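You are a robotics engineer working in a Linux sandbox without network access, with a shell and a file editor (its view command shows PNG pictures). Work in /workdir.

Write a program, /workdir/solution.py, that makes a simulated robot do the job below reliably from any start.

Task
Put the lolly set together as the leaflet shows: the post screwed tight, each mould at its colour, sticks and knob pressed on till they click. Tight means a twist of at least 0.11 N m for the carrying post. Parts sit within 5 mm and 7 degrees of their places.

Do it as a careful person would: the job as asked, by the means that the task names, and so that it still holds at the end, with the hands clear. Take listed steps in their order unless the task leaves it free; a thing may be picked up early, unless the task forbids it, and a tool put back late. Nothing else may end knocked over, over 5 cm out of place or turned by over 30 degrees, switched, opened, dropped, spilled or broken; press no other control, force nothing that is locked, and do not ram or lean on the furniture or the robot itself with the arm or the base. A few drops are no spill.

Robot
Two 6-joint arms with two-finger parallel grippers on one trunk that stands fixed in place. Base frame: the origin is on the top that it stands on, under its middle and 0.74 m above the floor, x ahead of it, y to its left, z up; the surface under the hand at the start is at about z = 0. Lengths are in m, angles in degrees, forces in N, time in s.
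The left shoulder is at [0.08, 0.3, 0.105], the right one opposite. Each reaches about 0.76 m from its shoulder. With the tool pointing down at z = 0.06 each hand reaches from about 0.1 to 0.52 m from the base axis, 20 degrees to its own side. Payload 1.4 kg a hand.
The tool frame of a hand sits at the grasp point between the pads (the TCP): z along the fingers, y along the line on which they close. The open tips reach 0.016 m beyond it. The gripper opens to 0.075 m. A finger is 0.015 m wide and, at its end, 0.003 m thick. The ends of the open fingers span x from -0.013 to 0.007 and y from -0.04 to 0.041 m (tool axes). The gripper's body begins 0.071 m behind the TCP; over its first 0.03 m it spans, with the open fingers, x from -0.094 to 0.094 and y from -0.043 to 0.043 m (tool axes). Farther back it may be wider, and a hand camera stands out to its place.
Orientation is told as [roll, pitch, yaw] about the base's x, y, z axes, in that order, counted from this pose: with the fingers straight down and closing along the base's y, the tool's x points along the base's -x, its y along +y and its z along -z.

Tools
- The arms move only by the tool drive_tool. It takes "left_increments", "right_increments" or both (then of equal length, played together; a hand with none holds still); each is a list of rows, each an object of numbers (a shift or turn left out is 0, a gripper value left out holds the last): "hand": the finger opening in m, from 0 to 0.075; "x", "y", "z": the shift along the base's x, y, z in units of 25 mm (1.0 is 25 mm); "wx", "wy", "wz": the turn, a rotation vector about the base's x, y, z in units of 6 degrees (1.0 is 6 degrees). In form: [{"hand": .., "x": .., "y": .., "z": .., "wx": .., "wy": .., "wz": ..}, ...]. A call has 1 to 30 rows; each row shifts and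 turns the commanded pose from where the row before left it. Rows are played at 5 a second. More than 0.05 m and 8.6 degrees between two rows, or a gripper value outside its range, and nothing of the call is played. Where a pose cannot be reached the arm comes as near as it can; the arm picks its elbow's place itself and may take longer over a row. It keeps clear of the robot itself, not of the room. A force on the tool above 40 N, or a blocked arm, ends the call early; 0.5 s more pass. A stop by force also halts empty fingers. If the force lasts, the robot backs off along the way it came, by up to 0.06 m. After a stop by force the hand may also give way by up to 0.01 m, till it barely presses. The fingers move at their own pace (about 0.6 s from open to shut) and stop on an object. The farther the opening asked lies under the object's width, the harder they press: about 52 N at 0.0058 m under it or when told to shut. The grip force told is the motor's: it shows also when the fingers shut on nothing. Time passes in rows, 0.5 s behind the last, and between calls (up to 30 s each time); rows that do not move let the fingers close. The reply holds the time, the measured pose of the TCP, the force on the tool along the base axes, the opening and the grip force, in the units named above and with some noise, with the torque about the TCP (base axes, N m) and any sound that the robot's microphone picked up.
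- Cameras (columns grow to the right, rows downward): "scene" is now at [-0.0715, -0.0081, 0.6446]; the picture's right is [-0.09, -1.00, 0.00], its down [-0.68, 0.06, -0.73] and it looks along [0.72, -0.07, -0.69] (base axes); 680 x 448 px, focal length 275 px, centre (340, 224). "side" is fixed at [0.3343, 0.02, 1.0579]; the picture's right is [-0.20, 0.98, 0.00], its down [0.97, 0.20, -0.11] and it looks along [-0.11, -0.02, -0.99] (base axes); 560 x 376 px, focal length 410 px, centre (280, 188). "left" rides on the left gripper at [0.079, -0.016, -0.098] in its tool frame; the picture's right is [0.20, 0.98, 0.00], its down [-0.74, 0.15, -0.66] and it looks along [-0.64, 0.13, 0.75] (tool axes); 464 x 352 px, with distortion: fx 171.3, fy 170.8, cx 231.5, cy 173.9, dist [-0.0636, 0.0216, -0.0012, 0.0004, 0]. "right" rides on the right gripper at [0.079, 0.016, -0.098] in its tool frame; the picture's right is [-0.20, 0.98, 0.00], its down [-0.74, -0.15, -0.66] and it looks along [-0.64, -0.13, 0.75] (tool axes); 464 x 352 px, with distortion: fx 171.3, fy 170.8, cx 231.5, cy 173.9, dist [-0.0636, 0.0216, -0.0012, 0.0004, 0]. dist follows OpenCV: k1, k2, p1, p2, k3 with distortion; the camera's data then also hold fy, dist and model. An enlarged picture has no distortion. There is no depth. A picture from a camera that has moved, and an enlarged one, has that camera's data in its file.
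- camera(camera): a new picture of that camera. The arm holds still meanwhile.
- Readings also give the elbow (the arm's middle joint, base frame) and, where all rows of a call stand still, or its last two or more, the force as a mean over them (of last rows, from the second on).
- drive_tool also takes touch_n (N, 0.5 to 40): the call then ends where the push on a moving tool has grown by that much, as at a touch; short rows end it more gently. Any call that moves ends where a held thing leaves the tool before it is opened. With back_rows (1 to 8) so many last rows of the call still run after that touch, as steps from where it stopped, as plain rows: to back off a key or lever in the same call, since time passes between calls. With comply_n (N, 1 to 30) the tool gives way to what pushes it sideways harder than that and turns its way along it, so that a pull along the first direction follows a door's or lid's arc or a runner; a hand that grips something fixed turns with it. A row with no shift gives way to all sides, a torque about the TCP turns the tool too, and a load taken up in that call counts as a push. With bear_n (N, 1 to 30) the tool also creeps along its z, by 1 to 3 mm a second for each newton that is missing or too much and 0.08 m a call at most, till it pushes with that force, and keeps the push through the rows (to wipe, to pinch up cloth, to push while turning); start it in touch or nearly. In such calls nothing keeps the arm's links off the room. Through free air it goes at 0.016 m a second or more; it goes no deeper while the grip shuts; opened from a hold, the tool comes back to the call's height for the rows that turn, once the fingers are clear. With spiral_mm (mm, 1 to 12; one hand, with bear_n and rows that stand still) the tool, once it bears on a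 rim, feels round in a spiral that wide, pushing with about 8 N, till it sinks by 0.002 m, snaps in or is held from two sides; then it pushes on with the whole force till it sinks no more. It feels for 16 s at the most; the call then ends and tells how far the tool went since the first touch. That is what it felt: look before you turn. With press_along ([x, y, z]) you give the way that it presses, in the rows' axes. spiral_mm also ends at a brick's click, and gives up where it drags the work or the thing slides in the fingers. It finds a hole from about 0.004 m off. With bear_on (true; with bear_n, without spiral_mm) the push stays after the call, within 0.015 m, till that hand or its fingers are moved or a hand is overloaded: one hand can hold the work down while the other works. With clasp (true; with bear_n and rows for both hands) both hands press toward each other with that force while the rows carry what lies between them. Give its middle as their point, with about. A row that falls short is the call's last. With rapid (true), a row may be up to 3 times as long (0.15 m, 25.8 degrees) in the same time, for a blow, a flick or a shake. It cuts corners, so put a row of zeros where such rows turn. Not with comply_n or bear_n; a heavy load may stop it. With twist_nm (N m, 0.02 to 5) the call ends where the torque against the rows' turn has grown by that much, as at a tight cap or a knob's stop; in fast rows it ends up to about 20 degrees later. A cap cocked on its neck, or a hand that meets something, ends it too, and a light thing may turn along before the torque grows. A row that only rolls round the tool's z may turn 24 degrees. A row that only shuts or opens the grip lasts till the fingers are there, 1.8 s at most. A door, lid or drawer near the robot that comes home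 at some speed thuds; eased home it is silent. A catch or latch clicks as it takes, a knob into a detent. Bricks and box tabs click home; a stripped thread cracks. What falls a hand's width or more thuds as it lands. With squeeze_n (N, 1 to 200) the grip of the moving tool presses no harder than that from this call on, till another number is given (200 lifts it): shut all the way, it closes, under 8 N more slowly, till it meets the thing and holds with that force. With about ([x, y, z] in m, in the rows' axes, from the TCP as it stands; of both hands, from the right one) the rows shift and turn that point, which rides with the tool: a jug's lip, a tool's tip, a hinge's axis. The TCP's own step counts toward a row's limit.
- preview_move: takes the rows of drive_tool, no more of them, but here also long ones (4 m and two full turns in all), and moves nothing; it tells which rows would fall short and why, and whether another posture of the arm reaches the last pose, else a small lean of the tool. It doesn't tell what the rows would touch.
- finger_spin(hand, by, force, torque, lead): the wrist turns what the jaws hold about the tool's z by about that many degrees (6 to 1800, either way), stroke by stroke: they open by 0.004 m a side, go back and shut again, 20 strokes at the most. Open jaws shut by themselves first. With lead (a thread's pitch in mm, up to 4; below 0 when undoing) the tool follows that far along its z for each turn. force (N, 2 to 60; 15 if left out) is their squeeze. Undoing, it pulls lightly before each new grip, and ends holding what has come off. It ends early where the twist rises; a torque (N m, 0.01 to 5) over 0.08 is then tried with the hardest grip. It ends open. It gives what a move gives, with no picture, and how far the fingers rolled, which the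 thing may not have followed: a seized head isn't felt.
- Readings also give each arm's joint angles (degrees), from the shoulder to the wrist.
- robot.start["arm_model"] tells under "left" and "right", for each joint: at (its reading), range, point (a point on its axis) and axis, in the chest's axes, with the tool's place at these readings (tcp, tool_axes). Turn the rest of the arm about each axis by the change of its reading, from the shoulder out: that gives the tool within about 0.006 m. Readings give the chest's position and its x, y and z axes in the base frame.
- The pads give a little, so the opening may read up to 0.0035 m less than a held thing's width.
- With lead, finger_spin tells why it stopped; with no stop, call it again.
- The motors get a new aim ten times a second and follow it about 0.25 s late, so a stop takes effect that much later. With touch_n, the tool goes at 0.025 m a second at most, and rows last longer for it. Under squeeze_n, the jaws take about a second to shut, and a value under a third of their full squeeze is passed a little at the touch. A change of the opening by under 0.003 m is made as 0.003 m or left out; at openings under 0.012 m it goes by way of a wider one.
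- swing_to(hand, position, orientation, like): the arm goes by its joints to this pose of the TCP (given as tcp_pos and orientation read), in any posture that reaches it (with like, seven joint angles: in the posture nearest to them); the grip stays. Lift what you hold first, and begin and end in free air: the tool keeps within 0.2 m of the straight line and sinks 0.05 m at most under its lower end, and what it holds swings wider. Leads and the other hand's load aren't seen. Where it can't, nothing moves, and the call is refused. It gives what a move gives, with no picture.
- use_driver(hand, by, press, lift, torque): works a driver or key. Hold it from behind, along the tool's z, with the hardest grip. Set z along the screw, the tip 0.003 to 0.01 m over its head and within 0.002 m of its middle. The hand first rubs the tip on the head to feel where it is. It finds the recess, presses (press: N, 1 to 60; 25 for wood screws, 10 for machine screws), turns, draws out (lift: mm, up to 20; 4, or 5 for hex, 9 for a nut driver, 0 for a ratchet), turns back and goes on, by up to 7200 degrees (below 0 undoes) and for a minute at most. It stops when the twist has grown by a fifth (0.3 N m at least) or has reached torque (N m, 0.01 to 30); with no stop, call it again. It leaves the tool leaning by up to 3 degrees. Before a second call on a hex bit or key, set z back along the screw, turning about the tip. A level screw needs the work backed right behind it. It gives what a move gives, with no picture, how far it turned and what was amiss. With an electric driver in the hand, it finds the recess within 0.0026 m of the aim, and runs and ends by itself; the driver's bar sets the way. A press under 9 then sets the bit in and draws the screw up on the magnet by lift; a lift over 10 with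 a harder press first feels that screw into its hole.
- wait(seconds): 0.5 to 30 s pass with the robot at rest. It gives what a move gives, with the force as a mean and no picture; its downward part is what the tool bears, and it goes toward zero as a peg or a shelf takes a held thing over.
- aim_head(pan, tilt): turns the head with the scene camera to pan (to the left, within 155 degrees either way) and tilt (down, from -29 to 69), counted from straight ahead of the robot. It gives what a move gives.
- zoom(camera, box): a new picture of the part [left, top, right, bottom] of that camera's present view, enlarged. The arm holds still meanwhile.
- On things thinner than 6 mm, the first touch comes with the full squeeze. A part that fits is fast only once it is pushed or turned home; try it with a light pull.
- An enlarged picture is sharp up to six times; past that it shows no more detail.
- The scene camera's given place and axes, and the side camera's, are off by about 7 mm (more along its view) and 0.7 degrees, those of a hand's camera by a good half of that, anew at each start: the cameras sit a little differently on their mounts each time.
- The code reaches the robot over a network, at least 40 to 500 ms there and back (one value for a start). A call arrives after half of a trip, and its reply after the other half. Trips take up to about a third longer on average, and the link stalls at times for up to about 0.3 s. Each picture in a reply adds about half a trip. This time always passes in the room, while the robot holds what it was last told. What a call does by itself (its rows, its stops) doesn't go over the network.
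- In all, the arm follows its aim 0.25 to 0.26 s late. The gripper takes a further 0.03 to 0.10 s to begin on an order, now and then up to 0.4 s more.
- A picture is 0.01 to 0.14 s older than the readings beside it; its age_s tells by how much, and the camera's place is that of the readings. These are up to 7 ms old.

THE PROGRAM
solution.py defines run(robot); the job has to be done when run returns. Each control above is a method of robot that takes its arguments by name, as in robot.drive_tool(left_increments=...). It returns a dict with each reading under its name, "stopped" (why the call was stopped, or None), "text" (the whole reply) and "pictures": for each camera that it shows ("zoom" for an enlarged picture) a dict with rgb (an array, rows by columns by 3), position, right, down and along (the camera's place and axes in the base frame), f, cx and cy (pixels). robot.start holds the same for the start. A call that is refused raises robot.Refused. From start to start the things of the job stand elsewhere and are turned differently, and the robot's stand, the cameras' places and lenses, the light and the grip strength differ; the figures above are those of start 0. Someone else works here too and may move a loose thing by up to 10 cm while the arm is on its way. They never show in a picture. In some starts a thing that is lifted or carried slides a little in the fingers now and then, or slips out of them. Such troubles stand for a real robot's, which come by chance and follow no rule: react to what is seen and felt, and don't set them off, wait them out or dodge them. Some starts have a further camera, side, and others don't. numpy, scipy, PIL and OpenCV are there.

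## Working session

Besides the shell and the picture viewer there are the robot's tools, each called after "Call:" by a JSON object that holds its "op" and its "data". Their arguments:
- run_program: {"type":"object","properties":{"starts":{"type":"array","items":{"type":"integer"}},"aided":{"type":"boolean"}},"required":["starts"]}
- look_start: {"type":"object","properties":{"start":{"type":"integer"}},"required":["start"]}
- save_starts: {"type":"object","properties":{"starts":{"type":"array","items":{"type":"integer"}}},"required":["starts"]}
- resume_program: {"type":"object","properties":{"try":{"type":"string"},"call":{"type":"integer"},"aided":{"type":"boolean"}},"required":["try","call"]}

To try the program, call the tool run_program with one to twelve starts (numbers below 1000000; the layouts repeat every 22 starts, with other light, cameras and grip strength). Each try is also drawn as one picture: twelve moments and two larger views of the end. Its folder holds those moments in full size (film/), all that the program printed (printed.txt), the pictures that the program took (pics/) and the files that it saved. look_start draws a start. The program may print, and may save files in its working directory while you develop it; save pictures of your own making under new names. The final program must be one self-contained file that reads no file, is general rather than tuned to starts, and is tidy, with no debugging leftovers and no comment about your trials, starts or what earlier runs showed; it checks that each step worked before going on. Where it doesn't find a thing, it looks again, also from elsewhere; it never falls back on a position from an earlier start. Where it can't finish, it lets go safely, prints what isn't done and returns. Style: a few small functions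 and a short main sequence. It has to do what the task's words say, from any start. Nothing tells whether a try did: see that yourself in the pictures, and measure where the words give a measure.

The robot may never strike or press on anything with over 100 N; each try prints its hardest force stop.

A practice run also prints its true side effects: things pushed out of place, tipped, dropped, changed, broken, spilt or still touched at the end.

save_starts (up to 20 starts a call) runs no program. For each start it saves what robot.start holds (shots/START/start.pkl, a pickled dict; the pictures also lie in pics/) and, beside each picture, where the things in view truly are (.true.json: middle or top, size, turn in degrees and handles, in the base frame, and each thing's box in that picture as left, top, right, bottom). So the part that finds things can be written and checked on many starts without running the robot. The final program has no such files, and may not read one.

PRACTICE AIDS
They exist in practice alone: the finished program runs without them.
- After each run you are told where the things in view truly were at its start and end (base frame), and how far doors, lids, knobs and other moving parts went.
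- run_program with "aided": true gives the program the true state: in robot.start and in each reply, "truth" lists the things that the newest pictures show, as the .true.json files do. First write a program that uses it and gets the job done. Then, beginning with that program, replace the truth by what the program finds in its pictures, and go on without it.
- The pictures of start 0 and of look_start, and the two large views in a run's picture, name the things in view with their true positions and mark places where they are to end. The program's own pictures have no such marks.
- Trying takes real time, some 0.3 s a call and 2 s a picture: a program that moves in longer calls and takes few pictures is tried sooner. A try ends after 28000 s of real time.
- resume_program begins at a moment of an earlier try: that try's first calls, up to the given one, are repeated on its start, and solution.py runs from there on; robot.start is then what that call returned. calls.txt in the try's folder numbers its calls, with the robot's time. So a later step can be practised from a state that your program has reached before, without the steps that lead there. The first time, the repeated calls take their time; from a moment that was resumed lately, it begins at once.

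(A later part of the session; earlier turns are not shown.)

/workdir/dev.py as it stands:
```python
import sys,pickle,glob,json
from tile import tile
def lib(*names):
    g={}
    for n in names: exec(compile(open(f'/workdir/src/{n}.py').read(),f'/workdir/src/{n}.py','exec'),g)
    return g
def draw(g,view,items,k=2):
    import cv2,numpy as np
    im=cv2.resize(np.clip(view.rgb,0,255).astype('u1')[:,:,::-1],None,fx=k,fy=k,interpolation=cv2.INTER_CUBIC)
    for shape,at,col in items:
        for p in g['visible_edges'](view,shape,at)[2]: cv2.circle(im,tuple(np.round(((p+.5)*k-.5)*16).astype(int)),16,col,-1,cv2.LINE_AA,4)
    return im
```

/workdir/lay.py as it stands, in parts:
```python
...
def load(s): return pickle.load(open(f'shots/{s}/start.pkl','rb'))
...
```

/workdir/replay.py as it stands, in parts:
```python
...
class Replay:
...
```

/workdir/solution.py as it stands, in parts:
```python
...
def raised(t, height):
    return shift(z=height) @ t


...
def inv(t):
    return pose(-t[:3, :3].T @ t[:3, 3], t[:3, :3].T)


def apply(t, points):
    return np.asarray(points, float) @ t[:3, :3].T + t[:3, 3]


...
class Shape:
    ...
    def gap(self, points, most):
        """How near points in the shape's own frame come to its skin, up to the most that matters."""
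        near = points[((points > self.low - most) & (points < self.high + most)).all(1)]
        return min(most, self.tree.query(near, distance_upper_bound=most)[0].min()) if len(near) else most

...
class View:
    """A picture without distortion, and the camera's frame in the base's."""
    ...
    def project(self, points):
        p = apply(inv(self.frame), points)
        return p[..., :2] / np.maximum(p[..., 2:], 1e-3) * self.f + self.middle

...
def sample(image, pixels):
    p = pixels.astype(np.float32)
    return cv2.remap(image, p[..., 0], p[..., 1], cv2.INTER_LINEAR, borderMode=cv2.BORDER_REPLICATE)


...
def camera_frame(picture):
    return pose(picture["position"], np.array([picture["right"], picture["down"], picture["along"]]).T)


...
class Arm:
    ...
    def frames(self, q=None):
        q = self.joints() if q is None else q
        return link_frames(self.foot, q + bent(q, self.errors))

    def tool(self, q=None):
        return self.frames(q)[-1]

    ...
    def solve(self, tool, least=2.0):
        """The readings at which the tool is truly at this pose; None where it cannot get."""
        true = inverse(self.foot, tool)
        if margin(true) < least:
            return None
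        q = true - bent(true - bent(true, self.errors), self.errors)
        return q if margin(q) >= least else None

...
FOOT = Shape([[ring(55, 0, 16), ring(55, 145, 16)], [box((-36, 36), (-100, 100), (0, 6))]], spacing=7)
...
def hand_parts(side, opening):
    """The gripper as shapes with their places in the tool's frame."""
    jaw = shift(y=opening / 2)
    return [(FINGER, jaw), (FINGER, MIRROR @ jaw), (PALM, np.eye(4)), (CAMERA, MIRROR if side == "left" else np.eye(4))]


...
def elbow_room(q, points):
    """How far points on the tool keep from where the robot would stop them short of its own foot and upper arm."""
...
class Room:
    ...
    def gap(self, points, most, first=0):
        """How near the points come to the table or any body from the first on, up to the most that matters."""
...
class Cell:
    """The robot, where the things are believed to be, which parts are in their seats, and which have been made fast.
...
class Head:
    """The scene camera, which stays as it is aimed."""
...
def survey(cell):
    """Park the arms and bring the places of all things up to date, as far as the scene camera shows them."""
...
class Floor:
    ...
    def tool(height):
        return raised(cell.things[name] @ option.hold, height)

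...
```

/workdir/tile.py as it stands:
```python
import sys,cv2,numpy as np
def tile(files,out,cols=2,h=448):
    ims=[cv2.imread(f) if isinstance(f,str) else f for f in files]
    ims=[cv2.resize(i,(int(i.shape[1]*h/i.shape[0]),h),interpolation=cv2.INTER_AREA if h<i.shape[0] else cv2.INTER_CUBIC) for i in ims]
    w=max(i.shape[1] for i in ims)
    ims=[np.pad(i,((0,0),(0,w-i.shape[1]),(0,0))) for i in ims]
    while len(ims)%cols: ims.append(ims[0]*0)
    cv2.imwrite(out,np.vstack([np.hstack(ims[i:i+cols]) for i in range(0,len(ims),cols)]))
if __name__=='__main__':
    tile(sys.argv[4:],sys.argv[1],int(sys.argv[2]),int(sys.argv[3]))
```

View /tmp/a.jpg

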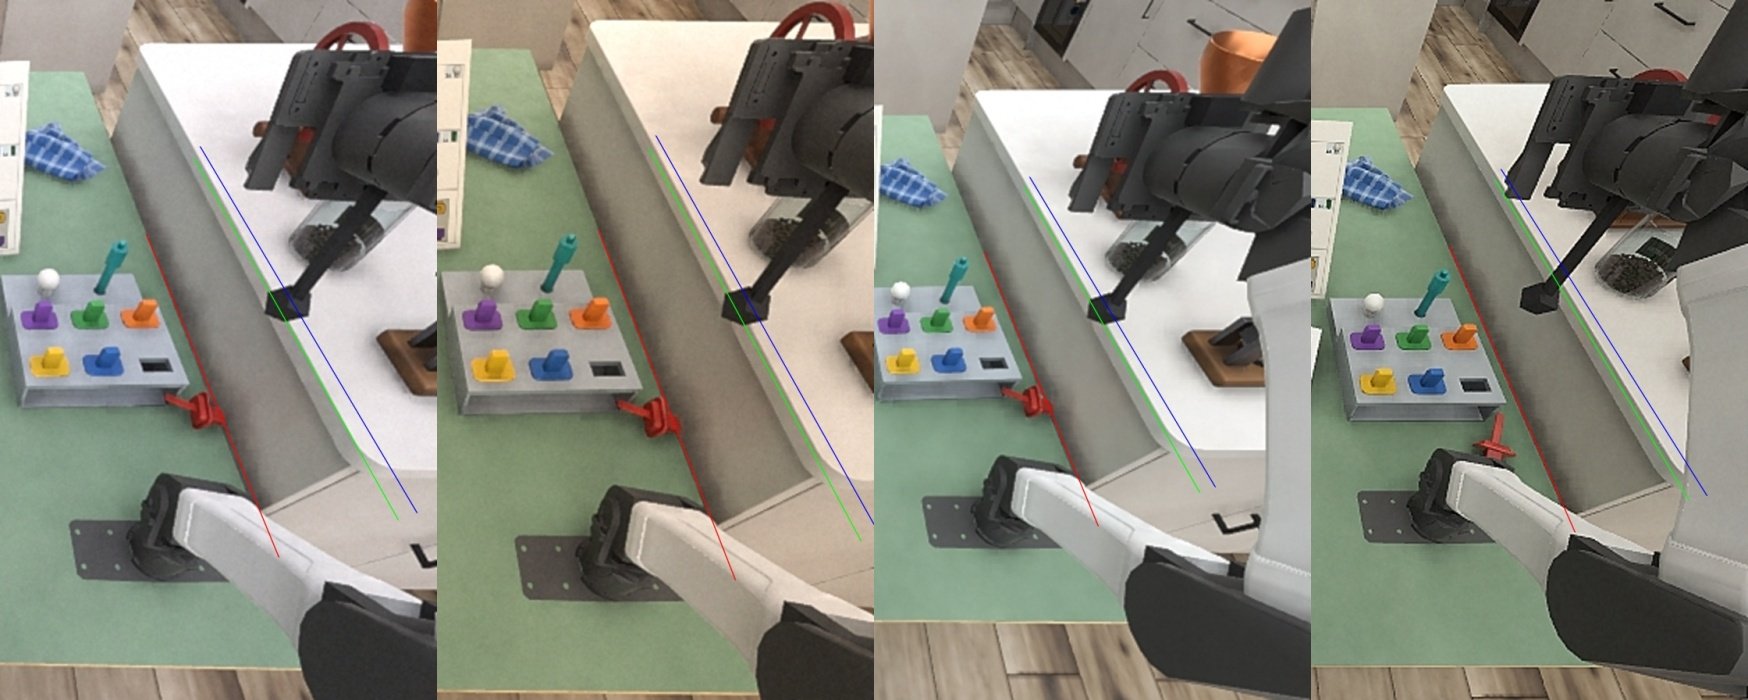

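```bash
cd /workdir; cat > t5.py <<'E'
from replay import *
from solution import *
np.set_printoptions(precision=3,suppress=True)
R=Replay('028_start69');cell=Cell(R);cell.head=Head(R);survey(cell) if 0 else None
arm=cell.arms[1]
for q in ([-22,9,108,76,5,-24],[-34,-29,136,52,-13,-42]):
    q=np.array(q,float);t=arm.tool(q);print('tcp',t[:3,3])
    for (shape,at),n in zip(hand_parts('right',.028),'f1 f2 palm cam'.split()):
        p=apply(t@at,shape.skin);i=p[:,1].argmin();print(n,'min y at',p[i],'tool',apply(inv(t),p[i]), 'lowest', p[p[:,2].argmin()])
    print([f[:3,3] for f in arm.frames(q)])
E
python t5.py; grep -n "route r\|slid r" runs/028_start69/log.txt | sed -n '55,100p' | cut -c1-160 | grep -v "z[0-9][0-9] .*w0.0"; ls runs/028_start69/pics | tail -12
```

```text
tcp [ 0.245 -0.41   0.084]
f1 min y at [ 0.251 -0.397  0.153] tool [ 0.01   0.014 -0.068] lowest [ 0.25  -0.393  0.067]
f2 min y at [ 0.268 -0.45   0.149] tool [-0.005 -0.04  -0.068] lowest [ 0.251 -0.426  0.066]
palm min y at [ 0.26  -0.454  0.179] tool [ 0.01  -0.043 -0.096] lowest [ 0.357 -0.449  0.125]
cam min y at [ 0.174 -0.418  0.235] tool [ 0.105 -0.003 -0.13 ] lowest [ 0.285 -0.416  0.186]
[array([ 0.077, -0.307,  0.104]), array([ 0.114, -0.323,  0.365]), array([ 0.342, -0.415,  0.308]), array([ 0.327, -0.409,  0.236]), array([ 0.245, -0.41 ,  0.084])]
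tcp [ 0.229 -0.404  0.083]
f1 min y at [ 0.227 -0.392  0.064] tool [0.007 0.014 0.016] lowest [ 0.227 -0.39   0.064]
f2 min y at [ 0.206 -0.443  0.144] tool [ 0.002 -0.039 -0.065] lowest [ 0.232 -0.419  0.066]
palm min y at [ 0.198 -0.448  0.143] tool [ 0.01  -0.043 -0.068] lowest [ 0.189 -0.363  0.137]
cam min y at [ 0.097 -0.426  0.124] tool [ 0.105 -0.003 -0.093] lowest [ 0.091 -0.391  0.121]
[array([ 0.075, -0.311,  0.104]), array([-0.033, -0.24 ,  0.334]), array([ 0.176, -0.381,  0.321]), array([ 0.198, -0.395,  0.252]), array([ 0.229, -0.404,  0.083])]
152: 414.9 #186   slid r z123 [-0.8 1.2 -6.9 | 0.6 0.9 -0.1] F[-0.7  0.3 -0.5] M[-0.02 -0.02 -0.04] dq[ 0.01 -0.83 -0.89  0.61  0.27 -0.09] w28.0 push 0
153: 414.9 #186   route r 1 0.1s [-12. -35. 100.  48.   0.   0.]
164: 419.1 #189   route r 1 0.1s [-22.   9. 108.  76.   5. -24.]
166: 448.6 #196   slid r z85 [4.5 7.1 -2.2 | 1.5 -0.9 0.2] F[ 5.2 14.3 -2.7] M[-0.94  0.47  0.57] dq[-0.72 -0.09 -0.06  0.42  1.84 -0.24] w28.0 push 0
168: 452.1 #197   slid r z45 [-8.8 -9.4 11.1 | -2.9 1.1 -0.6] F[0.8 8.1 4.1] M[-0.65 -0.11  0.18] dq[ 0.89  1.52  0.31 -1.81 -3.12 -0.24] w28.0 push 0
182: 476.7 #208   route r 3 2.3s [71. 10. 96. 46. -3.  2.]
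184: 496.8 #214   slid r z114 [0.3 1.5 2.1 | 0.3 -0.1 0.1] F[ 0.2 -1.  -0.5] M[0.03 0.01 0.01] dq[-0.03 -0.07  0.47 -0.13  0.02  0.06] w0.0 push 0
185: 499.4 #215   slid r z109 [0.0 1.3 2.9 | 0.2 -0.1 0.2] F[-0.1  0.4 -0.2] M[ 0.02  0.03 -0.02] dq[-0.04  0.01  0.56 -0.3   0.06  0.13] w0.0 push 0
186: 501.9 #216   slid r z105 [0.6 1.4 2.8 | 0.3 0.1 0.1] F[0.4 1.6 2.1] M[-0.01 -0.02  0.02] dq[ 0.15 -0.02  0.56 -0.26  0.36  0.13] w0.0 push 0
187: 504.5 #217   slid r z100 [-0.2 1.5 2.4 | 0.3 -0.0 0.0] F[ 0.  -0.2  0.2] M[ 0.05 -0.02  0.  ] dq[-0.06  0.02  0.44 -0.17  0.06 -0.06] w0.0 push 0
207: 559.2 #238   slid r z122 [-0.3 -0.8 -5.5 | -1.0 0.4 -0.0] F[-0.8  0.7  0.3] M[-0.02 -0.01 -0.02] dq[ 0.02 -0.84  0.11 -0.39  0.05 -0.02] w33.0 push 0
211: 565.3 #240   slid r z191 [-0.7 -0.7 -0.7 | -0.4 0.4 -0.1] F[-0.8 -1.9 -1.5] M[ 0.02  0.05 -0.02] dq[ 0.06 -0.24  0.27 -0.51  0.25 -0.14] w33.0 push 0
212: 565.3 #240   route r 1 0.1s [-12. -35. 100.  48.   0.   0.]
230: 607.9 #258   route r 3 0.2s [-21. -17. 129.  62.  17.  68.]
236: 631.3 #267   slid r z162 [2.8 -0.2 -3.9 | 0.1 -0.1 -0.1] F[ 1.1 -0.7  0. ] M[-0.05  0.    0.  ] dq[-0.11 -0.39 -0.63  1.02  0.11 -0.2 ] w27.0 push 0
237: 631.3 #267   route r 1 0.0s [-12. -35. 100.  48.   0.   0.]
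249: 635.7 #270   route r 3 0.2s [-21. -17. 129.  62.  17.  68.]
255: 669.6 #279   slid r z163 [1.4 1.8 -4.9 | 0.9 0.2 0.4] F[-1.7  0.3 -0.5] M[ 0.    0.01 -0.01] dq[ 0.04 -0.35 -0.81  0.77  0.82  0.3 ] w27.0 push 0
256: 669.6 #279   route r 1 0.0s [-12. -35. 100.  48.   0.   0.]
268: 674.0 #282   route r 3 0.2s [-21. -17. 129.  62.  17.  68.]
274: 708.3 #291   slid r z163 [2.4 1.4 -5.2 | 0.8 0.0 0.2] F[ 0.  -0.4  0.3] M[-0.03  0.   -0.02] dq[ 0.02 -0.39 -0.86  1.02  0.77  0.15] w27.0 push 0
275: 708.3 #291   route r 1 0.1s [-12. -35. 100.  48.   0.   0.]
313_zoom.json
313_zoom.png
314_zoom.json
314_zoom.png
326_zoom.json
326_zoom.png
327_zoom.json
327_zoom.png
339_zoom.json
339_zoom.png
340_zoom.json
340_zoom.png
```

```bash
cd /workdir; cat > t6.py <<'E'
from replay import *
from solution import *
import pickle
from lay import load
out=[]
for s in range(22):
    st=load(s)
    if 'side' not in st['pictures']: continue
    row=[]
    for cam in ('scene','side'):
        p=st['pictures'][cam];v=View(p,camera_frame(p))
        x,y=np.meshgrid(np.arange(0.15,0.6,0.003),np.arange(-0.38,-0.72,-0.001),indexing='ij')
        rgb=sample(v.rgb,v.project(np.dstack([x,y,0*x])))
        row.append(cv2.resize(np.clip(rgb,0,255).astype('u1')[::-1,:,::-1],None,fx=1,fy=.5))
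    out.append((s,np.vstack(row),st['pictures']['scene']['position'],st['pictures']['side']['position']))
print([(o[0],np.round(o[2],3).tolist(),np.round(o[3],3).tolist()) for o in out])
ims=[o[1] for o in out];ims+= [0*ims[0]]*(-len(ims)%4)
cv2.imwrite('/tmp/a.jpg',np.vstack([np.hstack([np.pad(i,((3,3),(3,3),(0,0))) for i in ims[k:k+4]]) for k in range(0,len(ims),4)]))
E
python t6.py
```

```text
[(0, [-0.072, -0.008, 0.645], [0.334, 0.02, 1.058]), (1, [-0.081, 0.0, 0.631], [0.069, 0.08, 1.047]), (2, [-0.093, -0.011, 0.618], [0.226, 0.021, 1.072]), (3, [-0.09, -0.018, 0.623], [0.012, -0.099, 1.075]), (4, [-0.081, -0.004, 0.631], [0.079, 0.131, 1.029]), (5, [-0.077, -0.024, 0.64], [-0.084, 0.076, 1.007]), (6, [-0.082, 0.0, 0.63], [0.116, 0.05, 1.052]), (7, [-0.085, -0.001, 0.626], [-0.022, 0.208, 1.016]), (8, [-0.083, 0.003, 0.629], [-0.035, 0.008, 1.04]), (9, [-0.084, 0.009, 0.628], [-0.051, -0.0, 1.002]), (10, [-0.084, -0.014, 0.628], [0.046, 0.119, 1.026]), (11, [-0.077, -0.017, 0.639], [0.039, 0.031, 1.063]), (12, [-0.092, -0.008, 0.62], [0.102, -0.014, 1.069]), (13, [-0.076, -0.012, 0.639], [0.254, -0.382, 1.429]), (14, [-0.084, -0.002, 0.628], [-0.007, 0.028, 1.021]), (15, [-0.085, 0.002, 0.626], [0.302, 0.075, 1.089]), (16, [-0.076, -0.018, 0.64], [0.034, -0.01, 1.016]), (17, [-0.087, -0.01, 0.624], [0.101, 0.145, 1.049]), (18, [-0.08, -0.004, 0.632], [0.02, -0.011, 1.014]), (19, [-0.082, 0.011, 0.63], [0.195, 0.194, 1.084]), (20, [-0.078, -0.004, 0.634], [0.062, 0.038, 1.059]), (21, [-0.086, -0.01, 0.625], [0.217, 0.101, 1.045])]
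```

View /tmp/a.jpg

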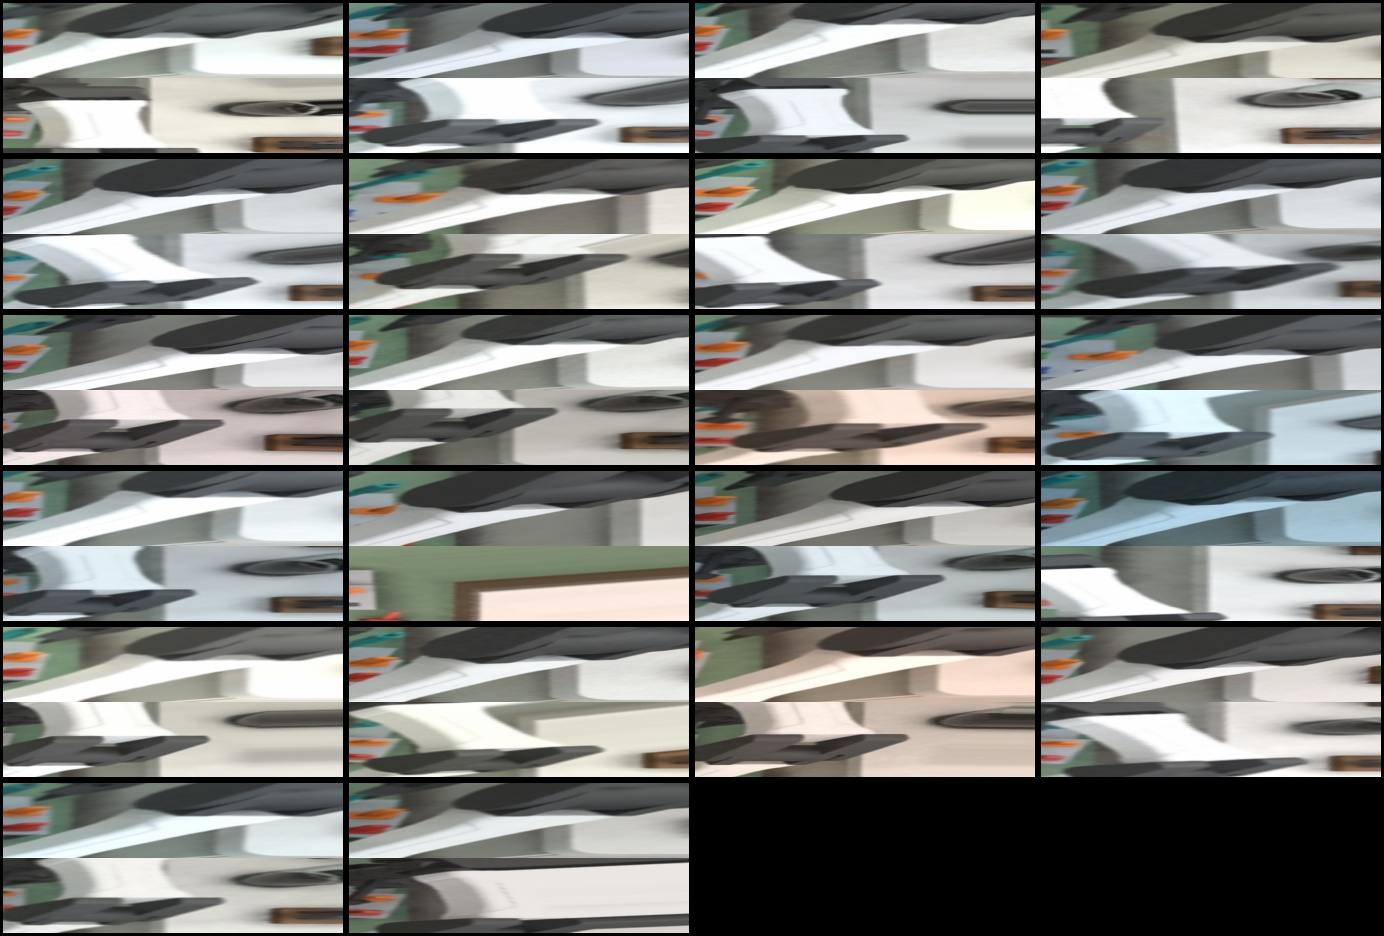

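```bash
cd /workdir; python - <<'E'
import cv2,numpy as np,glob
ims=[]
for f,b in (('runs/028_start69/film/01_19s.png',(0,0,.3,.55)),('runs/028_start69/film/01_19s.png',(.7,0,1,.55)),('runs/028_start69/film/11_713s.png',(.7,0,1,.55)),('runs/028_start69/film/07_241s.png',(.3,.25,.6,.8)),('runs/028_start69/film/09_461s.png',(.65,.15,.95,.7))):
    im=cv2.imread(f);h,w=im.shape[:2];c=im[int(b[1]*h):int(b[3]*h),int(b[0]*w):int(b[2]*w)]
    c=(255*(c/255.)**.6).astype('u1');ims.append(cv2.resize(c,(380,460),interpolation=cv2.INTER_CUBIC))
cv2.imwrite('/tmp/a.jpg',np.hstack(ims));print(h,w)
E
```

```text
400 640
```

View /tmp/a.jpg

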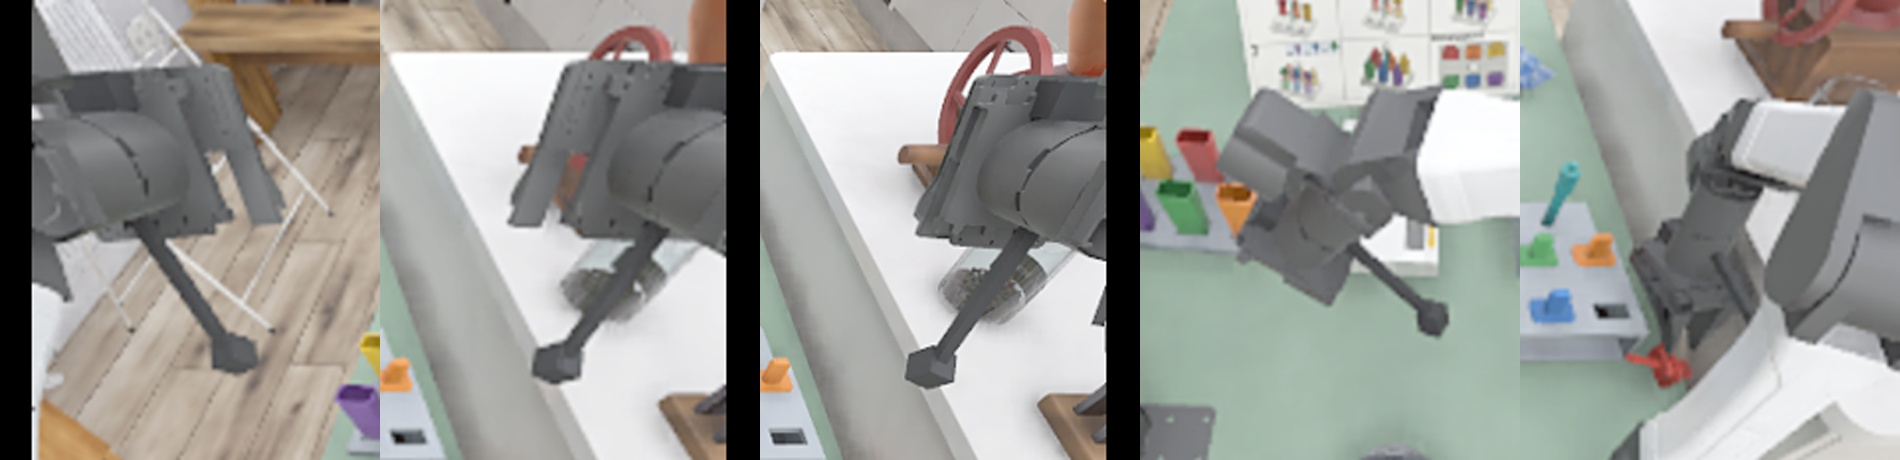

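```bash
cd /workdir; for s in 47 91 113 135; do echo "== $s"; grep -A9 "GRIP 0" runs/028_start$s/log.txt | grep "GRIP\|slid\|closed\|route"| cut -c1-150; done; sed -n 59,71p runs/028_start77/log.txt | cut -c1-170; cat mock.py | head -60
```

```text
== 47
 215.3 #109 GRIP 0 w12 from [-23.92  27.33  -0.22] tooltilt 37 skew 32
 223.4 #110   route r 2 0.2s [-42. -40. 145.  46. -21. -39.]
 235.3 #115   slid r z84 [-1.0 1.8 -3.7 | 0.4 0.3 0.3] F[-0.6  2.1 -1.3] M[-0.02 -0.02  0.  ] dq[ 0.02 -0.07 -0.64  0.13  0.27  0.2 ] w28.1 push 0
 239.3 #116   slid r z44 [0.5 0.4 -0.7 | 0.4 -0.0 0.1] F[ 0.5  0.2 -0.5] M[-0.01  0.    0.01] dq[ 0.13 -0.4   0.05  0.08  0.4   0.07] w28.1 push 0
 244.1 #119   closed w2.6
 246.9 #120   slid r z48 [-0.0 -0.2 -2.0 | -0.1 0.2 -0.1] F[-0.5  0.7 -0.6] M[-0.06 -0.01  0.01] dq[-0.16 -0.2  -0.35  0.51 -0.28 -0.13] w2.6 push 0
== 91
 229.2 #107 GRIP 0 w12 from [-17.59  29.38  -0.47] tooltilt 26 skew 36
 237.3 #108   route r 2 0.5s [-34. -29. 136.  52. -13. -42.]
 249.8 #113   slid r z85 [-1.2 4.3 -2.1 | 1.0 0.1 0.0] F[-0.8  2.  -1.4] M[-0.08 -0.02 -0.02] dq[-0.19  0.21 -0.48 -0.27  0.65 -0.44] w28.5 push 0
 253.8 #114   slid r z45 [0.2 0.1 0.1 | -0.1 -0.3 -0.0] F[0.1 0.  1.3] M[0.01 0.01 0.  ] dq[-0.04  0.3  -0.2   0.21  0.01 -0.07] w28.5 push 0
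 259.1 #117   closed w2.5
 262.0 #118   slid r z50 [-0.5 -1.1 -2.1 | -0.1 0.0 -0.1] F[ 1.1 -0.4 -1.2] M[-0.03 -0.02 -0.04] dq[ 0.32 -0.15 -0.41  0.54  0.02  0.28] w2.5 push 0
== 113
 193.1 #108 GRIP 0 w12 from [-23.92  27.33  -0.22] tooltilt 37 skew 32
 200.8 #109   route r 2 0.2s [-42. -40. 145.  46. -21. -39.]
 211.8 #114   slid r z84 [-0.1 1.0 -1.5 | -0.1 0.1 0.1] F[ 0.3 -0.8 -1. ] M[-0.02  0.03  0.  ] dq[-0.4   0.2  -0.39  0.25 -0.29 -0.13] w27.5 push 0
 215.6 #115   slid r z44 [0.0 1.1 2.2 | -0.3 -0.2 0.4] F[-0.5  0.6  0.7] M[-0.01  0.02 -0.03] dq[-0.26  0.64  0.18 -0.58  0.02  0.22] w27.5 push 0
 219.8 #118   closed w2.6
 222.5 #119   slid r z50 [-0.6 1.1 -2.5 | 0.2 0.1 0.2] F[-1.4 -0.3 -1.2] M[ 0.01 -0.03  0.03] dq[-0.01 -0.09 -0.45  0.26  0.16  0.08] w2.6 push 0
== 135
 214.5 #107 GRIP 0 w12 from [-23.92  27.33  -0.22] tooltilt 37 skew 32
 222.2 #108   route r 2 0.1s [-41. -40. 145.  45. -21. -39.]
 233.5 #113   slid r z84 [-1.2 0.1 -3.2 | 0.2 0.3 0.0] F[0.7 0.2 0. ] M[-0.01  0.04 -0.03] dq[ 0.3  -0.15 -0.53  0.23  0.15  0.29] w27.7 push 0
 237.4 #114   slid r z44 [0.2 0.4 1.4 | -0.1 -0.1 0.2] F[0.2 1.  1.3] M[0.03 0.03 0.  ] dq[-0.13  0.28  0.18 -0.34  0.01  0.1 ] w27.7 push 0
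 242.2 #117   closed w3.1
 245.0 #118   slid r z48 [-0.3 1.4 -1.0 | 0.1 0.3 -0.1] F[-0.2  1.4  0.3] M[ 0.02 -0.01  0.01] dq[-0.54  0.08 -0.16 -0.02 -0.44 -0.48] w3.1 push 0
 228.1 #120 GRIP 0 w11 from [  1.27   9.06 -41.47] tooltilt 23 skew 67
 228.1 #120 > TAKE  red stick right tilt87 w11 cost6.3
 233.2 #121   route r 3 0.1s [-77. -31. 144.  64. -22. 103.]
 244.0 #126 fit hand1 red stick pic 20 share 0.99 n 120/121 moved [-0.7 1.5 0.0 | -0.2 -0.1 0.5] vs truth [9.6 0.7 -0.3 | -0.2 -0.2 0.5]
 246.6 #127   slid r z79 [-0.0 0.4 0.0 | 0.0 0.1 -0.0] F[-0.2  0.1  0.4] M[0.01 0.   0.  ] dq[-0.09  0.14 -0.04 -0.07 -0.07 -0.14] w27.3 push 0
 248.9 #128   REPLY drive_tool None {'right hand out of reach, approached as far as the arm can': "row 8 (row 8: the arm would meet the robot's body; short by 0.004 m and
 248.9 #128   slid r z39 [1.5 -7.7 17.2 | -1.7 0.0 -0.5] F[-0.8  1.4  2.2] M[ 0.04 -0.03 -0.02] dq[-0.44  1.71  3.32 -2.96 -0.48 -0.94] w27.3 push 0
 248.9 #129 fit hand1 red stick pic 21 share 0.92 n 82/89 moved [0.9 1.5 -0.2 | 0.1 0.1 -0.4] vs truth [10.5 2.3 -0.5 | -0.1 -0.0 0.1]
 252.1 #130   REPLY drive_tool None {'the right forearm leant on something, up to 14 N': ''}
 253.0 #131   REPLY drive_tool None {'right hand out of reach, approached as far as the arm can': "row 1 (row 1: the arm would meet the robot's body; short by 0.015 m and
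 253.8 #132   REPLY drive_tool None {'right hand out of reach, approached as far as the arm can': "row 1 (row 1: the arm would meet the robot's body; short by 0.017 m and
 254.7 #133   REPLY drive_tool None {'right hand out of reach, approached as far as the arm can': "row 1 (row 1: the arm would meet the robot's body; short by 0.018 m and
 254.7 #133 TROUBLE in take the right arm does not get where it should
"""Kinematic stand-in for the robot: exercises planning and skills offline (no pictures)."""
from dev import *
from lay import truth,load
import numpy as np,cv2,time,sys,types,copy,traceback
g=lib('kin','fit','things','arm','room','grips','cell','survey','calibrate','plan','skills','main');globals().update(g)
src=open('src/devkit.py').read();exec(src[src.index('def true_name'):src.index('def note_truth')])
def P(t): return '(%.0f %.0f y%.0f t%.0f)'%(*t[:2,3]*1000,yaw_of(t),tilt_of(t))
EDGE=[-.414,-.438,-.438,-.442,-.444,-.498,-.458,-.442,-.448,-.438,-.432,-.496,-.444,-.488,-.442,-.44,-.456,-.436,-.448,-.42,-.45,-.42]
def things_of(s):
    T=_things_of(s)
    if s%22==11: T["red stick"]=true_pose(dict(name="red lolly stick",centre=[.15,-.42,.02],yaw=-111,tilt=108))
    return T
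def _things_of(s):
    T={}
    for k in (s,s+22):
        try: T.update({true_name(n):true_pose(t) for n,t in truth(k).items() if true_name(n) in SHAPES})
        except FileNotFoundError: pass
    if 'low rack' not in T:
        L=[n for n in T if 'mould' in n and T[n][2,3]>.003];T['low rack']=rack_guesses({n:T[n] for n in L},'low rack')[0]
    T['counter']=shift(y=EDGE[s%22])
    return T
class Fake:
    Refused=KeyError
    def __init__(s,st): s.start=load(st);s.r={k:v for k,v in s.start.items() if k!='pictures'};s.t=0;s.want=0;s.turned=0;s.n=0
    def drive_tool(s,**kw):
        side=list(kw)[0].split('_')[0];rows=kw[side+'_increments'];arm=next(a for a in s.cell.arms if a.side==side);s.t+=.2*len(rows)+.8;s.n+=1
        assert 0<len(rows)<=30
        r=dict(s.r,stopped=None);t=forward(arm.base,arm.aim);r[side+'_tcp_pos']=t[:3,3];r[side+'_orientation']=Rotation.from_matrix(t[:3,:3]@DOWN[:3,:3].T).as_euler('xyz',degrees=True)
        if 'hand' in rows[0]: r[side+'_width']=rows[0]['hand'] or s.want
        if arm.holds=='post' and arm.push>5: s.turned-=sum(x.get('wz',0) for x in rows)*6
        r[side+'_moment']=[0,0,.05+.3*(s.turned>1050)];s.r=dict(r)
        if arm.push==7 and most_push(arm.tool())>=kind_of(arm.holds).push: r['heard']='snap'
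        return r
def sim(s):
    robot=Fake(s);out=[];t0=time.time();T=things_of(s)
    def survey(cell):
        robot.cell=cell
        for a in cell.arms: g['park'](cell,a);a.calibrated=True
        if not cell.things: cell.things=dict(T)
        cell.doubts={}
    def Cell2(r): c=Cell(r);robot.cell=c;return c
    def take2(cell,name,o):
        robot.want=o.grip.width;out.append('%s:%s%.0f'%(name[0]+name.split()[-1][0],o.arm.side[0],tilt_of(o.hold@DOWN)));take(cell,name,o)
    def carry2(cell,goal): out.append('|'+P(goal));carry_stand(cell,goal)
    def down2(cell,arm): n=arm.holds;set_down(cell,arm);out.append('via'+P(cell.things[n]))
    def note(*a):
        tb=sys.exc_info()[2];out.append('\n   '+' '.join(map(str,a))+(' @'+'>'.join('%s:%d'%(f.name,f.lineno) for f in traceback.extract_tb(tb)[1:] if 'src' in f.filename) if tb else ''))
        if sum('Looking' in o for o in out)>3: raise RuntimeError
    head=types.SimpleNamespace(look=lambda *a:None)
    g.update(survey=survey,Cell=Cell2,take=take2,carry_stand=carry2,set_down=down2,Head=lambda r:head,sight=lambda *a:None,glimpse=lambda *a:True,sight_held=lambda *a:True,still_there=lambda *a:True,follow_stand=lambda *a:True,print=note,
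             ORDER=[n for n in ORDER if n in T],STEPS=[[n for n in st if n in T] for st in STEPS])
    try: g['run'](robot)
    except Exception: out.append(traceback.format_exc()[-300:])
    print(s,'cpu %.0fs sim %.0fs calls %d'%(time.time()-t0,robot.t,robot.n),' '.join(out),flush=True)
if __name__=='__main__':
    for s in map(int,sys.argv[1:]): sim(s)
```

```bash
cd /workdir; grep -c "leant" runs/02[4-8]*/log.txt | grep -v ":0"; echo; grep -c "out of reach" runs/02[4-8]*/log.txt | grep -v ":0"; echo; grep -h REPLY runs/02[5-8]*/log.txt | sed 's/^ *[0-9.]* #[0-9]* *//; s/[0-9][0-9.]*/N/g' | cut -c1-210 | sort | uniq -c | sort -rn | head -20; grep "out of reach" runs/028_start77/log.txt | head -1 | cut -c1-500
```

```text
runs/028_start69/log.txt:7
runs/028_start77/log.txt:7

runs/024_start10/log.txt:2
runs/025_start33/log.txt:22
runs/027_start55/log.txt:2
runs/028_start77/log.txt:4

    122 REPLY drive_tool None {'heard': 'snap'}
     13 REPLY drive_tool None {'right hand out of reach, approached as far as the arm can': "row N (row N: the arm would meet the robot's body; short by N m and N degrees)"}
     10 REPLY drive_tool None {'the right forearm leant on something, up to N N': ''}
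      6 REPLY drive_tool stopped in row N (right hand): the force on the tool passed its limit at N N (the readings are from after the stop); the commanded pose is now the measured one {}
      4 REPLY drive_tool None {'right hand out of reach, approached as far as the arm can': "row N (row N: the arm would meet the robot's body; short by N m and N degrees)", 'the right forearm leant on something, up to
      1 REPLY drive_tool None {'heard': 'thud'}
 248.9 #128   REPLY drive_tool None {'right hand out of reach, approached as far as the arm can': "row 8 (row 8: the arm would meet the robot's body; short by 0.004 m and 2.0 degrees)", 'the right forearm leant on something, up to 11 N': ''}
```

```bash
cd /workdir; grep -B2 -A1 "leant" runs/028_start77/log.txt | cut -c1-200 | tail -22; grep -B2 "leant" runs/028_start69/log.txt | cut -c1-170 | head -24; grep -B3 -A3 "out of reach" runs/025_start33/log.txt | cut -c1-190 | head -30;  grep -B3 -A3 "out of reach" runs/027_start55/log.txt | cut -c1-250 | head -30
```

```text
 244.0 #126 fit hand1 red stick pic 20 share 0.99 n 120/121 moved [-0.7 1.5 0.0 | -0.2 -0.1 0.5] vs truth [9.6 0.7 -0.3 | -0.2 -0.2 0.5]
 246.6 #127   slid r z79 [-0.0 0.4 0.0 | 0.0 0.1 -0.0] F[-0.2  0.1  0.4] M[0.01 0.   0.  ] dq[-0.09  0.14 -0.04 -0.07 -0.07 -0.14] w27.3 push 0
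 248.9 #128   REPLY drive_tool None {'right hand out of reach, approached as far as the arm can': "row 8 (row 8: the arm would meet the robot's body; short by 0.004 m and 2.0 degrees)", 'the right for
 248.9 #128   slid r z39 [1.5 -7.7 17.2 | -1.7 0.0 -0.5] F[-0.8  1.4  2.2] M[ 0.04 -0.03 -0.02] dq[-0.44  1.71  3.32 -2.96 -0.48 -0.94] w27.3 push 0
 248.9 #129 fit hand1 red stick pic 21 share 0.92 n 82/89 moved [0.9 1.5 -0.2 | 0.1 0.1 -0.4] vs truth [10.5 2.3 -0.5 | -0.1 -0.0 0.1]
 252.1 #130   REPLY drive_tool None {'the right forearm leant on something, up to 14 N': ''}
 253.0 #131   REPLY drive_tool None {'right hand out of reach, approached as far as the arm can': "row 1 (row 1: the arm would meet the robot's body; short by 0.015 m and 2.0 degrees)", 'the right for
 253.8 #132   REPLY drive_tool None {'right hand out of reach, approached as far as the arm can': "row 1 (row 1: the arm would meet the robot's body; short by 0.017 m and 3.0 degrees)", 'the right for
 254.7 #133   REPLY drive_tool None {'right hand out of reach, approached as far as the arm can': "row 1 (row 1: the arm would meet the robot's body; short by 0.018 m and 3.0 degrees)", 'the right for
 254.7 #133 TROUBLE in take the right arm does not get where it should
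--
 254.7 #133 > FREE_HAND  left:None
 254.7 #133 > FREE_HAND  right:None
 256.0 #134   REPLY drive_tool None {'the right forearm leant on something, up to 10 N': ''}
 261.3 #135   REPLY drive_tool None {'the right forearm leant on something, up to 10 N': ''}
 261.3 #135   slid r z129 [-3.3 13.9 -13.6 | 4.1 1.1 -0.1] F[-0.2  0.3 -1. ] M[ 0.01  0.01 -0.03] dq[-0.12 -0.24 -2.57 -1.36 -0.02 -0.29] w27.3 push 0
 446.1 #195 fit hand1 red stick pic 42 share 0.88 n 191/217 moved [-2.3 -1.1 0.4 | 0.4 0.2 0.1] vs truth [-5.1 -8.5 0.1 | -0.4 0.2 -1.8]
 448.6 #196   slid r z85 [4.5 7.1 -2.2 | 1.5 -0.9 0.2] F[ 5.2 14.3 -2.7] M[-0.94  0.47  0.57] dq[-0.72 -0.09 -0.06  0.42  1.84 -0.24] w28.0 push 0
 452.1 #197   REPLY drive_tool None {'the right forearm leant on something, up to 7 N': ''}
 452.1 #197   slid r z45 [-8.8 -9.4 11.1 | -2.9 1.1 -0.6] F[0.8 8.1 4.1] M[-0.65 -0.11  0.18] dq[ 0.89  1.52  0.31 -1.81 -3.12 -0.24] w28.0 push 0
 452.1 #198 fit hand1 red stick pic 43 share 0.96 n 183/191 moved [1.6 0.5 0.0 | 0.2 0.0 0.3] vs truth [-3.5 -8.1 0.1 | -0.2 0.3 -1.5]
 455.1 #199   REPLY drive_tool None {'the right forearm leant on something, up to 8 N': ''}
 457.8 #200   REPLY drive_tool None {'the right forearm leant on something, up to 15 N': ''}
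 460.6 #201   REPLY drive_tool None {'the right forearm leant on something, up to 16 N': ''}
 463.4 #202   REPLY drive_tool None {'the right forearm leant on something, up to 14 N': ''}
 464.8 #203   REPLY drive_tool None {'the right forearm leant on something, up to 12 N': ''}
 464.8 #203   closed w0.0
 464.8 #203 > LIFT_OUT  right:red stick
 467.6 #204   REPLY drive_tool None {'the right forearm leant on something, up to 12 N': ''}
1606.2 #684 > TAKE  red stick right tilt90 w10 cost10.7
1616.2 #685   route r 2 0.1s [-19. -51. 148.  68.  11. -86.]
1625.7 #689 fit hand1 red stick pic 88 share 0.80 n 160/200 moved [-3.2 3.8 -0.2 | -0.5 -1.2 -0.1] vs truth [-2.1 -1.8 -0.5 | -0.5 -1.2 0.1]
1627.2 #690   REPLY drive_tool None {'right hand out of reach, approached as far as the arm can': "row 2 (row 2: the arm would meet the robot's body; short by 0.005 m and 1.0 degrees)"}
1627.2 #690 TROUBLE in take the right arm was held up: out of reach
1627.2 #690 > GET_BEARINGS 
1627.2 #690 > FREE_HAND  left:None
1627.2 #690 > FREE_HAND  right:None
--
1639.0 #699 > TAKE  red stick right tilt90 w10 cost11.7
1639.0 #699   route r 1 0.0s [-17. -54. 149.  69.  12. -84.]
1658.7 #702 fit hand1 red stick pic 92 share 0.77 n 157/204 moved [0.1 -0.0 -0.1 | -0.3 -0.2 -0.2] vs truth [-2.0 -1.8 -0.6 | -0.8 -1.4 -0.1]
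1660.3 #703   REPLY drive_tool None {'right hand out of reach, approached as far as the arm can': "row 2 (row 2: the arm would meet the robot's body; short by 0.005 m and 1.0 degrees)"}
1660.3 #703 TROUBLE in take the right arm was held up: out of reach
1660.3 #703 > GET_BEARINGS 
1660.3 #703 > FREE_HAND  left:None
1660.3 #703 > FREE_HAND  right:None
--
1671.9 #709 < best_waystation [(173.0 -116.0 17.1 y-120.0 t108.0) right tilt90 w10 cost12.1] 2.4s
1671.9 #709 > TAKE  red stick right tilt90 w10 cost12.1
1671.9 #709   route r 1 0.0s [-16. -54. 149.  69.  12. -83.]
1686.8 #711   REPLY drive_tool None {'right hand out of reach, approached as far as the arm can': "row 2 (row 2: the arm would meet the robot's body; short by 0.005 m and 1.0 degrees)"}
1686.8 #711 TROUBLE in take the right arm was held up: out of reach
1686.8 #711 > GET_BEARINGS 
1686.8 #711 > FREE_HAND  left:None
1686.8 #711 > FREE_HAND  right:None
--
1698.6 #717 > TAKE  red stick right tilt90 w10 cost13.1
1698.6 #717   route r 1 0.0s [-16. -54. 149.  69.  12. -83.]
1716.9 #720 fit hand1 red stick pic 98 share 0.77 n 152/198 moved [-0.1 0.2 -0.0 | -0.2 0.1 0.0] vs truth [-2.0 -1.6 -0.6 | -1.0 -1.3 -0.1]
1408.8 #638   slid r z74 [0.1 0.6 0.0 | -0.1 -0.2 0.0] F[ 0.  -1.1 -0.4] M[0.   0.01 0.06] dq[-0.02  0.27 -0.16  0.03  0.12 -0.03] w27.3 push 0
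1412.6 #639   slid r z34 [-0.7 4.7 0.9 | 2.3 2.1 0.0] F[-1.4 -0.6 -0.7] M[0.01 0.   0.04] dq[-1.5  -1.72  1.65 -2.17 -1.26 -1.46] w27.3 push 0
1412.6 #640 fit hand1 red stick pic 84 share 1.00 n 180/180 moved [0.2 0.5 0.4 | -0.1 -0.0 0.7] vs truth [7.3 3.2 -1.0 | -0.3 -0.6 0.0]
1419.4 #643   REPLY drive_tool None {'right hand out of reach, approached as far as the arm can': "row 2 (row 2: the arm would meet the robot's body; short by 0.004 m and 3.0 degrees)"}
1420.4 #644   REPLY drive_tool None {'right hand out of reach, approached as far as the arm can': "row 2 (row 2: the arm would meet the robot's body; short by 0.005 m and 4.0 degrees)"}
1421.8 #645 > LIFT_OUT  right:red stick
1424.4 #646   slid r z41 [-1.3 1.3 -1.6 | 0.0 -0.4 0.2] F[-0.5  0.4 -0.3] M[-0.01 -0.03 -0.01] dq[ 0.66  0.31 -0.57 -0.1   0.54  0.86] w9.9 push 0
1427.8 #647   slid r z76 [-1.6 1.2 -1.0 | 0.3 -0.3 -0.1] F[ 0.7 -0.1  0. ] M[ 0.05  0.05 -0.03] dq[ 0.78  0.17 -0.34 -0.4   0.54  0.74] w9.9 push 0
```

```bash
cd /workdir; cat > t5.py <<'E'
from replay import *
from solution import *
np.set_printoptions(precision=3,suppress=True)
R=Replay('028_start77');cell=Cell(R)
arm=cell.arms[1]
q0=np.array([-77,-31,144,64,-22,103.]);t0=arm.tool(q0)
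for dz in (0,-.023,-.04):
    q=arm.solve(raised(t0,dz));t=arm.tool(q);print('q',q.round(),'tcp',t[:3,3],'x',t[:3,0],'z',t[:3,2])
    for (shape,at),n in zip(hand_parts('right',.0273),'f1 f2 palm cam'.split()):
        p=apply(t@at,shape.skin);i=p[:,1].argmin();print('  ',n,'min y at',p[i],'elbow room %.3f'%elbow_room(q,apply(at,shape.skin)),'to foot %.3f'%FOOT.gap(apply(inv(arm.foot),p),.1))
    print('  ',[f[:3,3] for f in arm.frames(q)])
E
python t5.py; ls runs/028_start77/film;  python tile.py /tmp/a.jpg 3 400 runs/028_start77/d020* runs/028_start77/d021* runs/028_start77/film/0[5-8]*
```

```text
q [-77. -31. 144.  64. -22. 103.] tcp [ 0.193 -0.427  0.078] x [0.924 0.002 0.382] z [ 0.382  0.039 -0.923]
   f1 min y at [ 0.11  -0.469  0.116] elbow room 0.071 to foot 0.090
   f2 min y at [ 0.109 -0.416  0.118] elbow room 0.038 to foot 0.049
   palm min y at [ 0.067 -0.473  0.128] elbow room 0.023 to foot 0.034
   cam min y at [ 0.217 -0.467  0.231] elbow room 0.088 to foot 0.098
   [array([ 0.063, -0.319,  0.104]), array([ 0.03 , -0.187,  0.33 ]), array([ 0.087, -0.43 ,  0.289]), array([ 0.088, -0.433,  0.215]), array([ 0.193, -0.427,  0.078])]
q [-77. -30. 149.  58. -22. 103.] tcp [ 0.193 -0.427  0.055] x [0.924 0.002 0.382] z [ 0.382  0.039 -0.923]
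   f1 min y at [ 0.11  -0.469  0.093] elbow room 0.051 to foot 0.077
   f2 min y at [ 0.109 -0.416  0.095] elbow room 0.038 to foot 0.048
   palm min y at [ 0.067 -0.473  0.105] elbow room 0.023 to foot 0.033
   cam min y at [ 0.217 -0.467  0.208] elbow room 0.083 to foot 0.093
   [array([ 0.063, -0.319,  0.104]), array([ 0.032, -0.193,  0.333]), array([ 0.087, -0.43 ,  0.266]), array([ 0.088, -0.433,  0.192]), array([ 0.193, -0.427,  0.055])]
q [-77. -28. 152.  53. -22. 103.] tcp [ 0.193 -0.427  0.038] x [0.924 0.002 0.382] z [ 0.382  0.039 -0.923]
   f1 min y at [ 0.11  -0.469  0.076] elbow room 0.038 to foot 0.064
   f2 min y at [ 0.109 -0.416  0.078] elbow room 0.022 to foot 0.047
   palm min y at [ 0.067 -0.473  0.088] elbow room 0.023 to foot 0.033
   cam min y at [ 0.217 -0.467  0.191] elbow room 0.082 to foot 0.092
   [array([ 0.063, -0.32 ,  0.104]), array([ 0.034, -0.199,  0.337]), array([ 0.087, -0.43 ,  0.249]), array([ 0.088, -0.433,  0.175]), array([ 0.193, -0.427,  0.038])]
00_0s.png
01_31s.png
02_54s.png
03_99s.png
04_132s.png
05_191s.png
06_247s.png
07_353s.png
08_439s.png
09_605s.png
10_712s.png
11_830s.png
```

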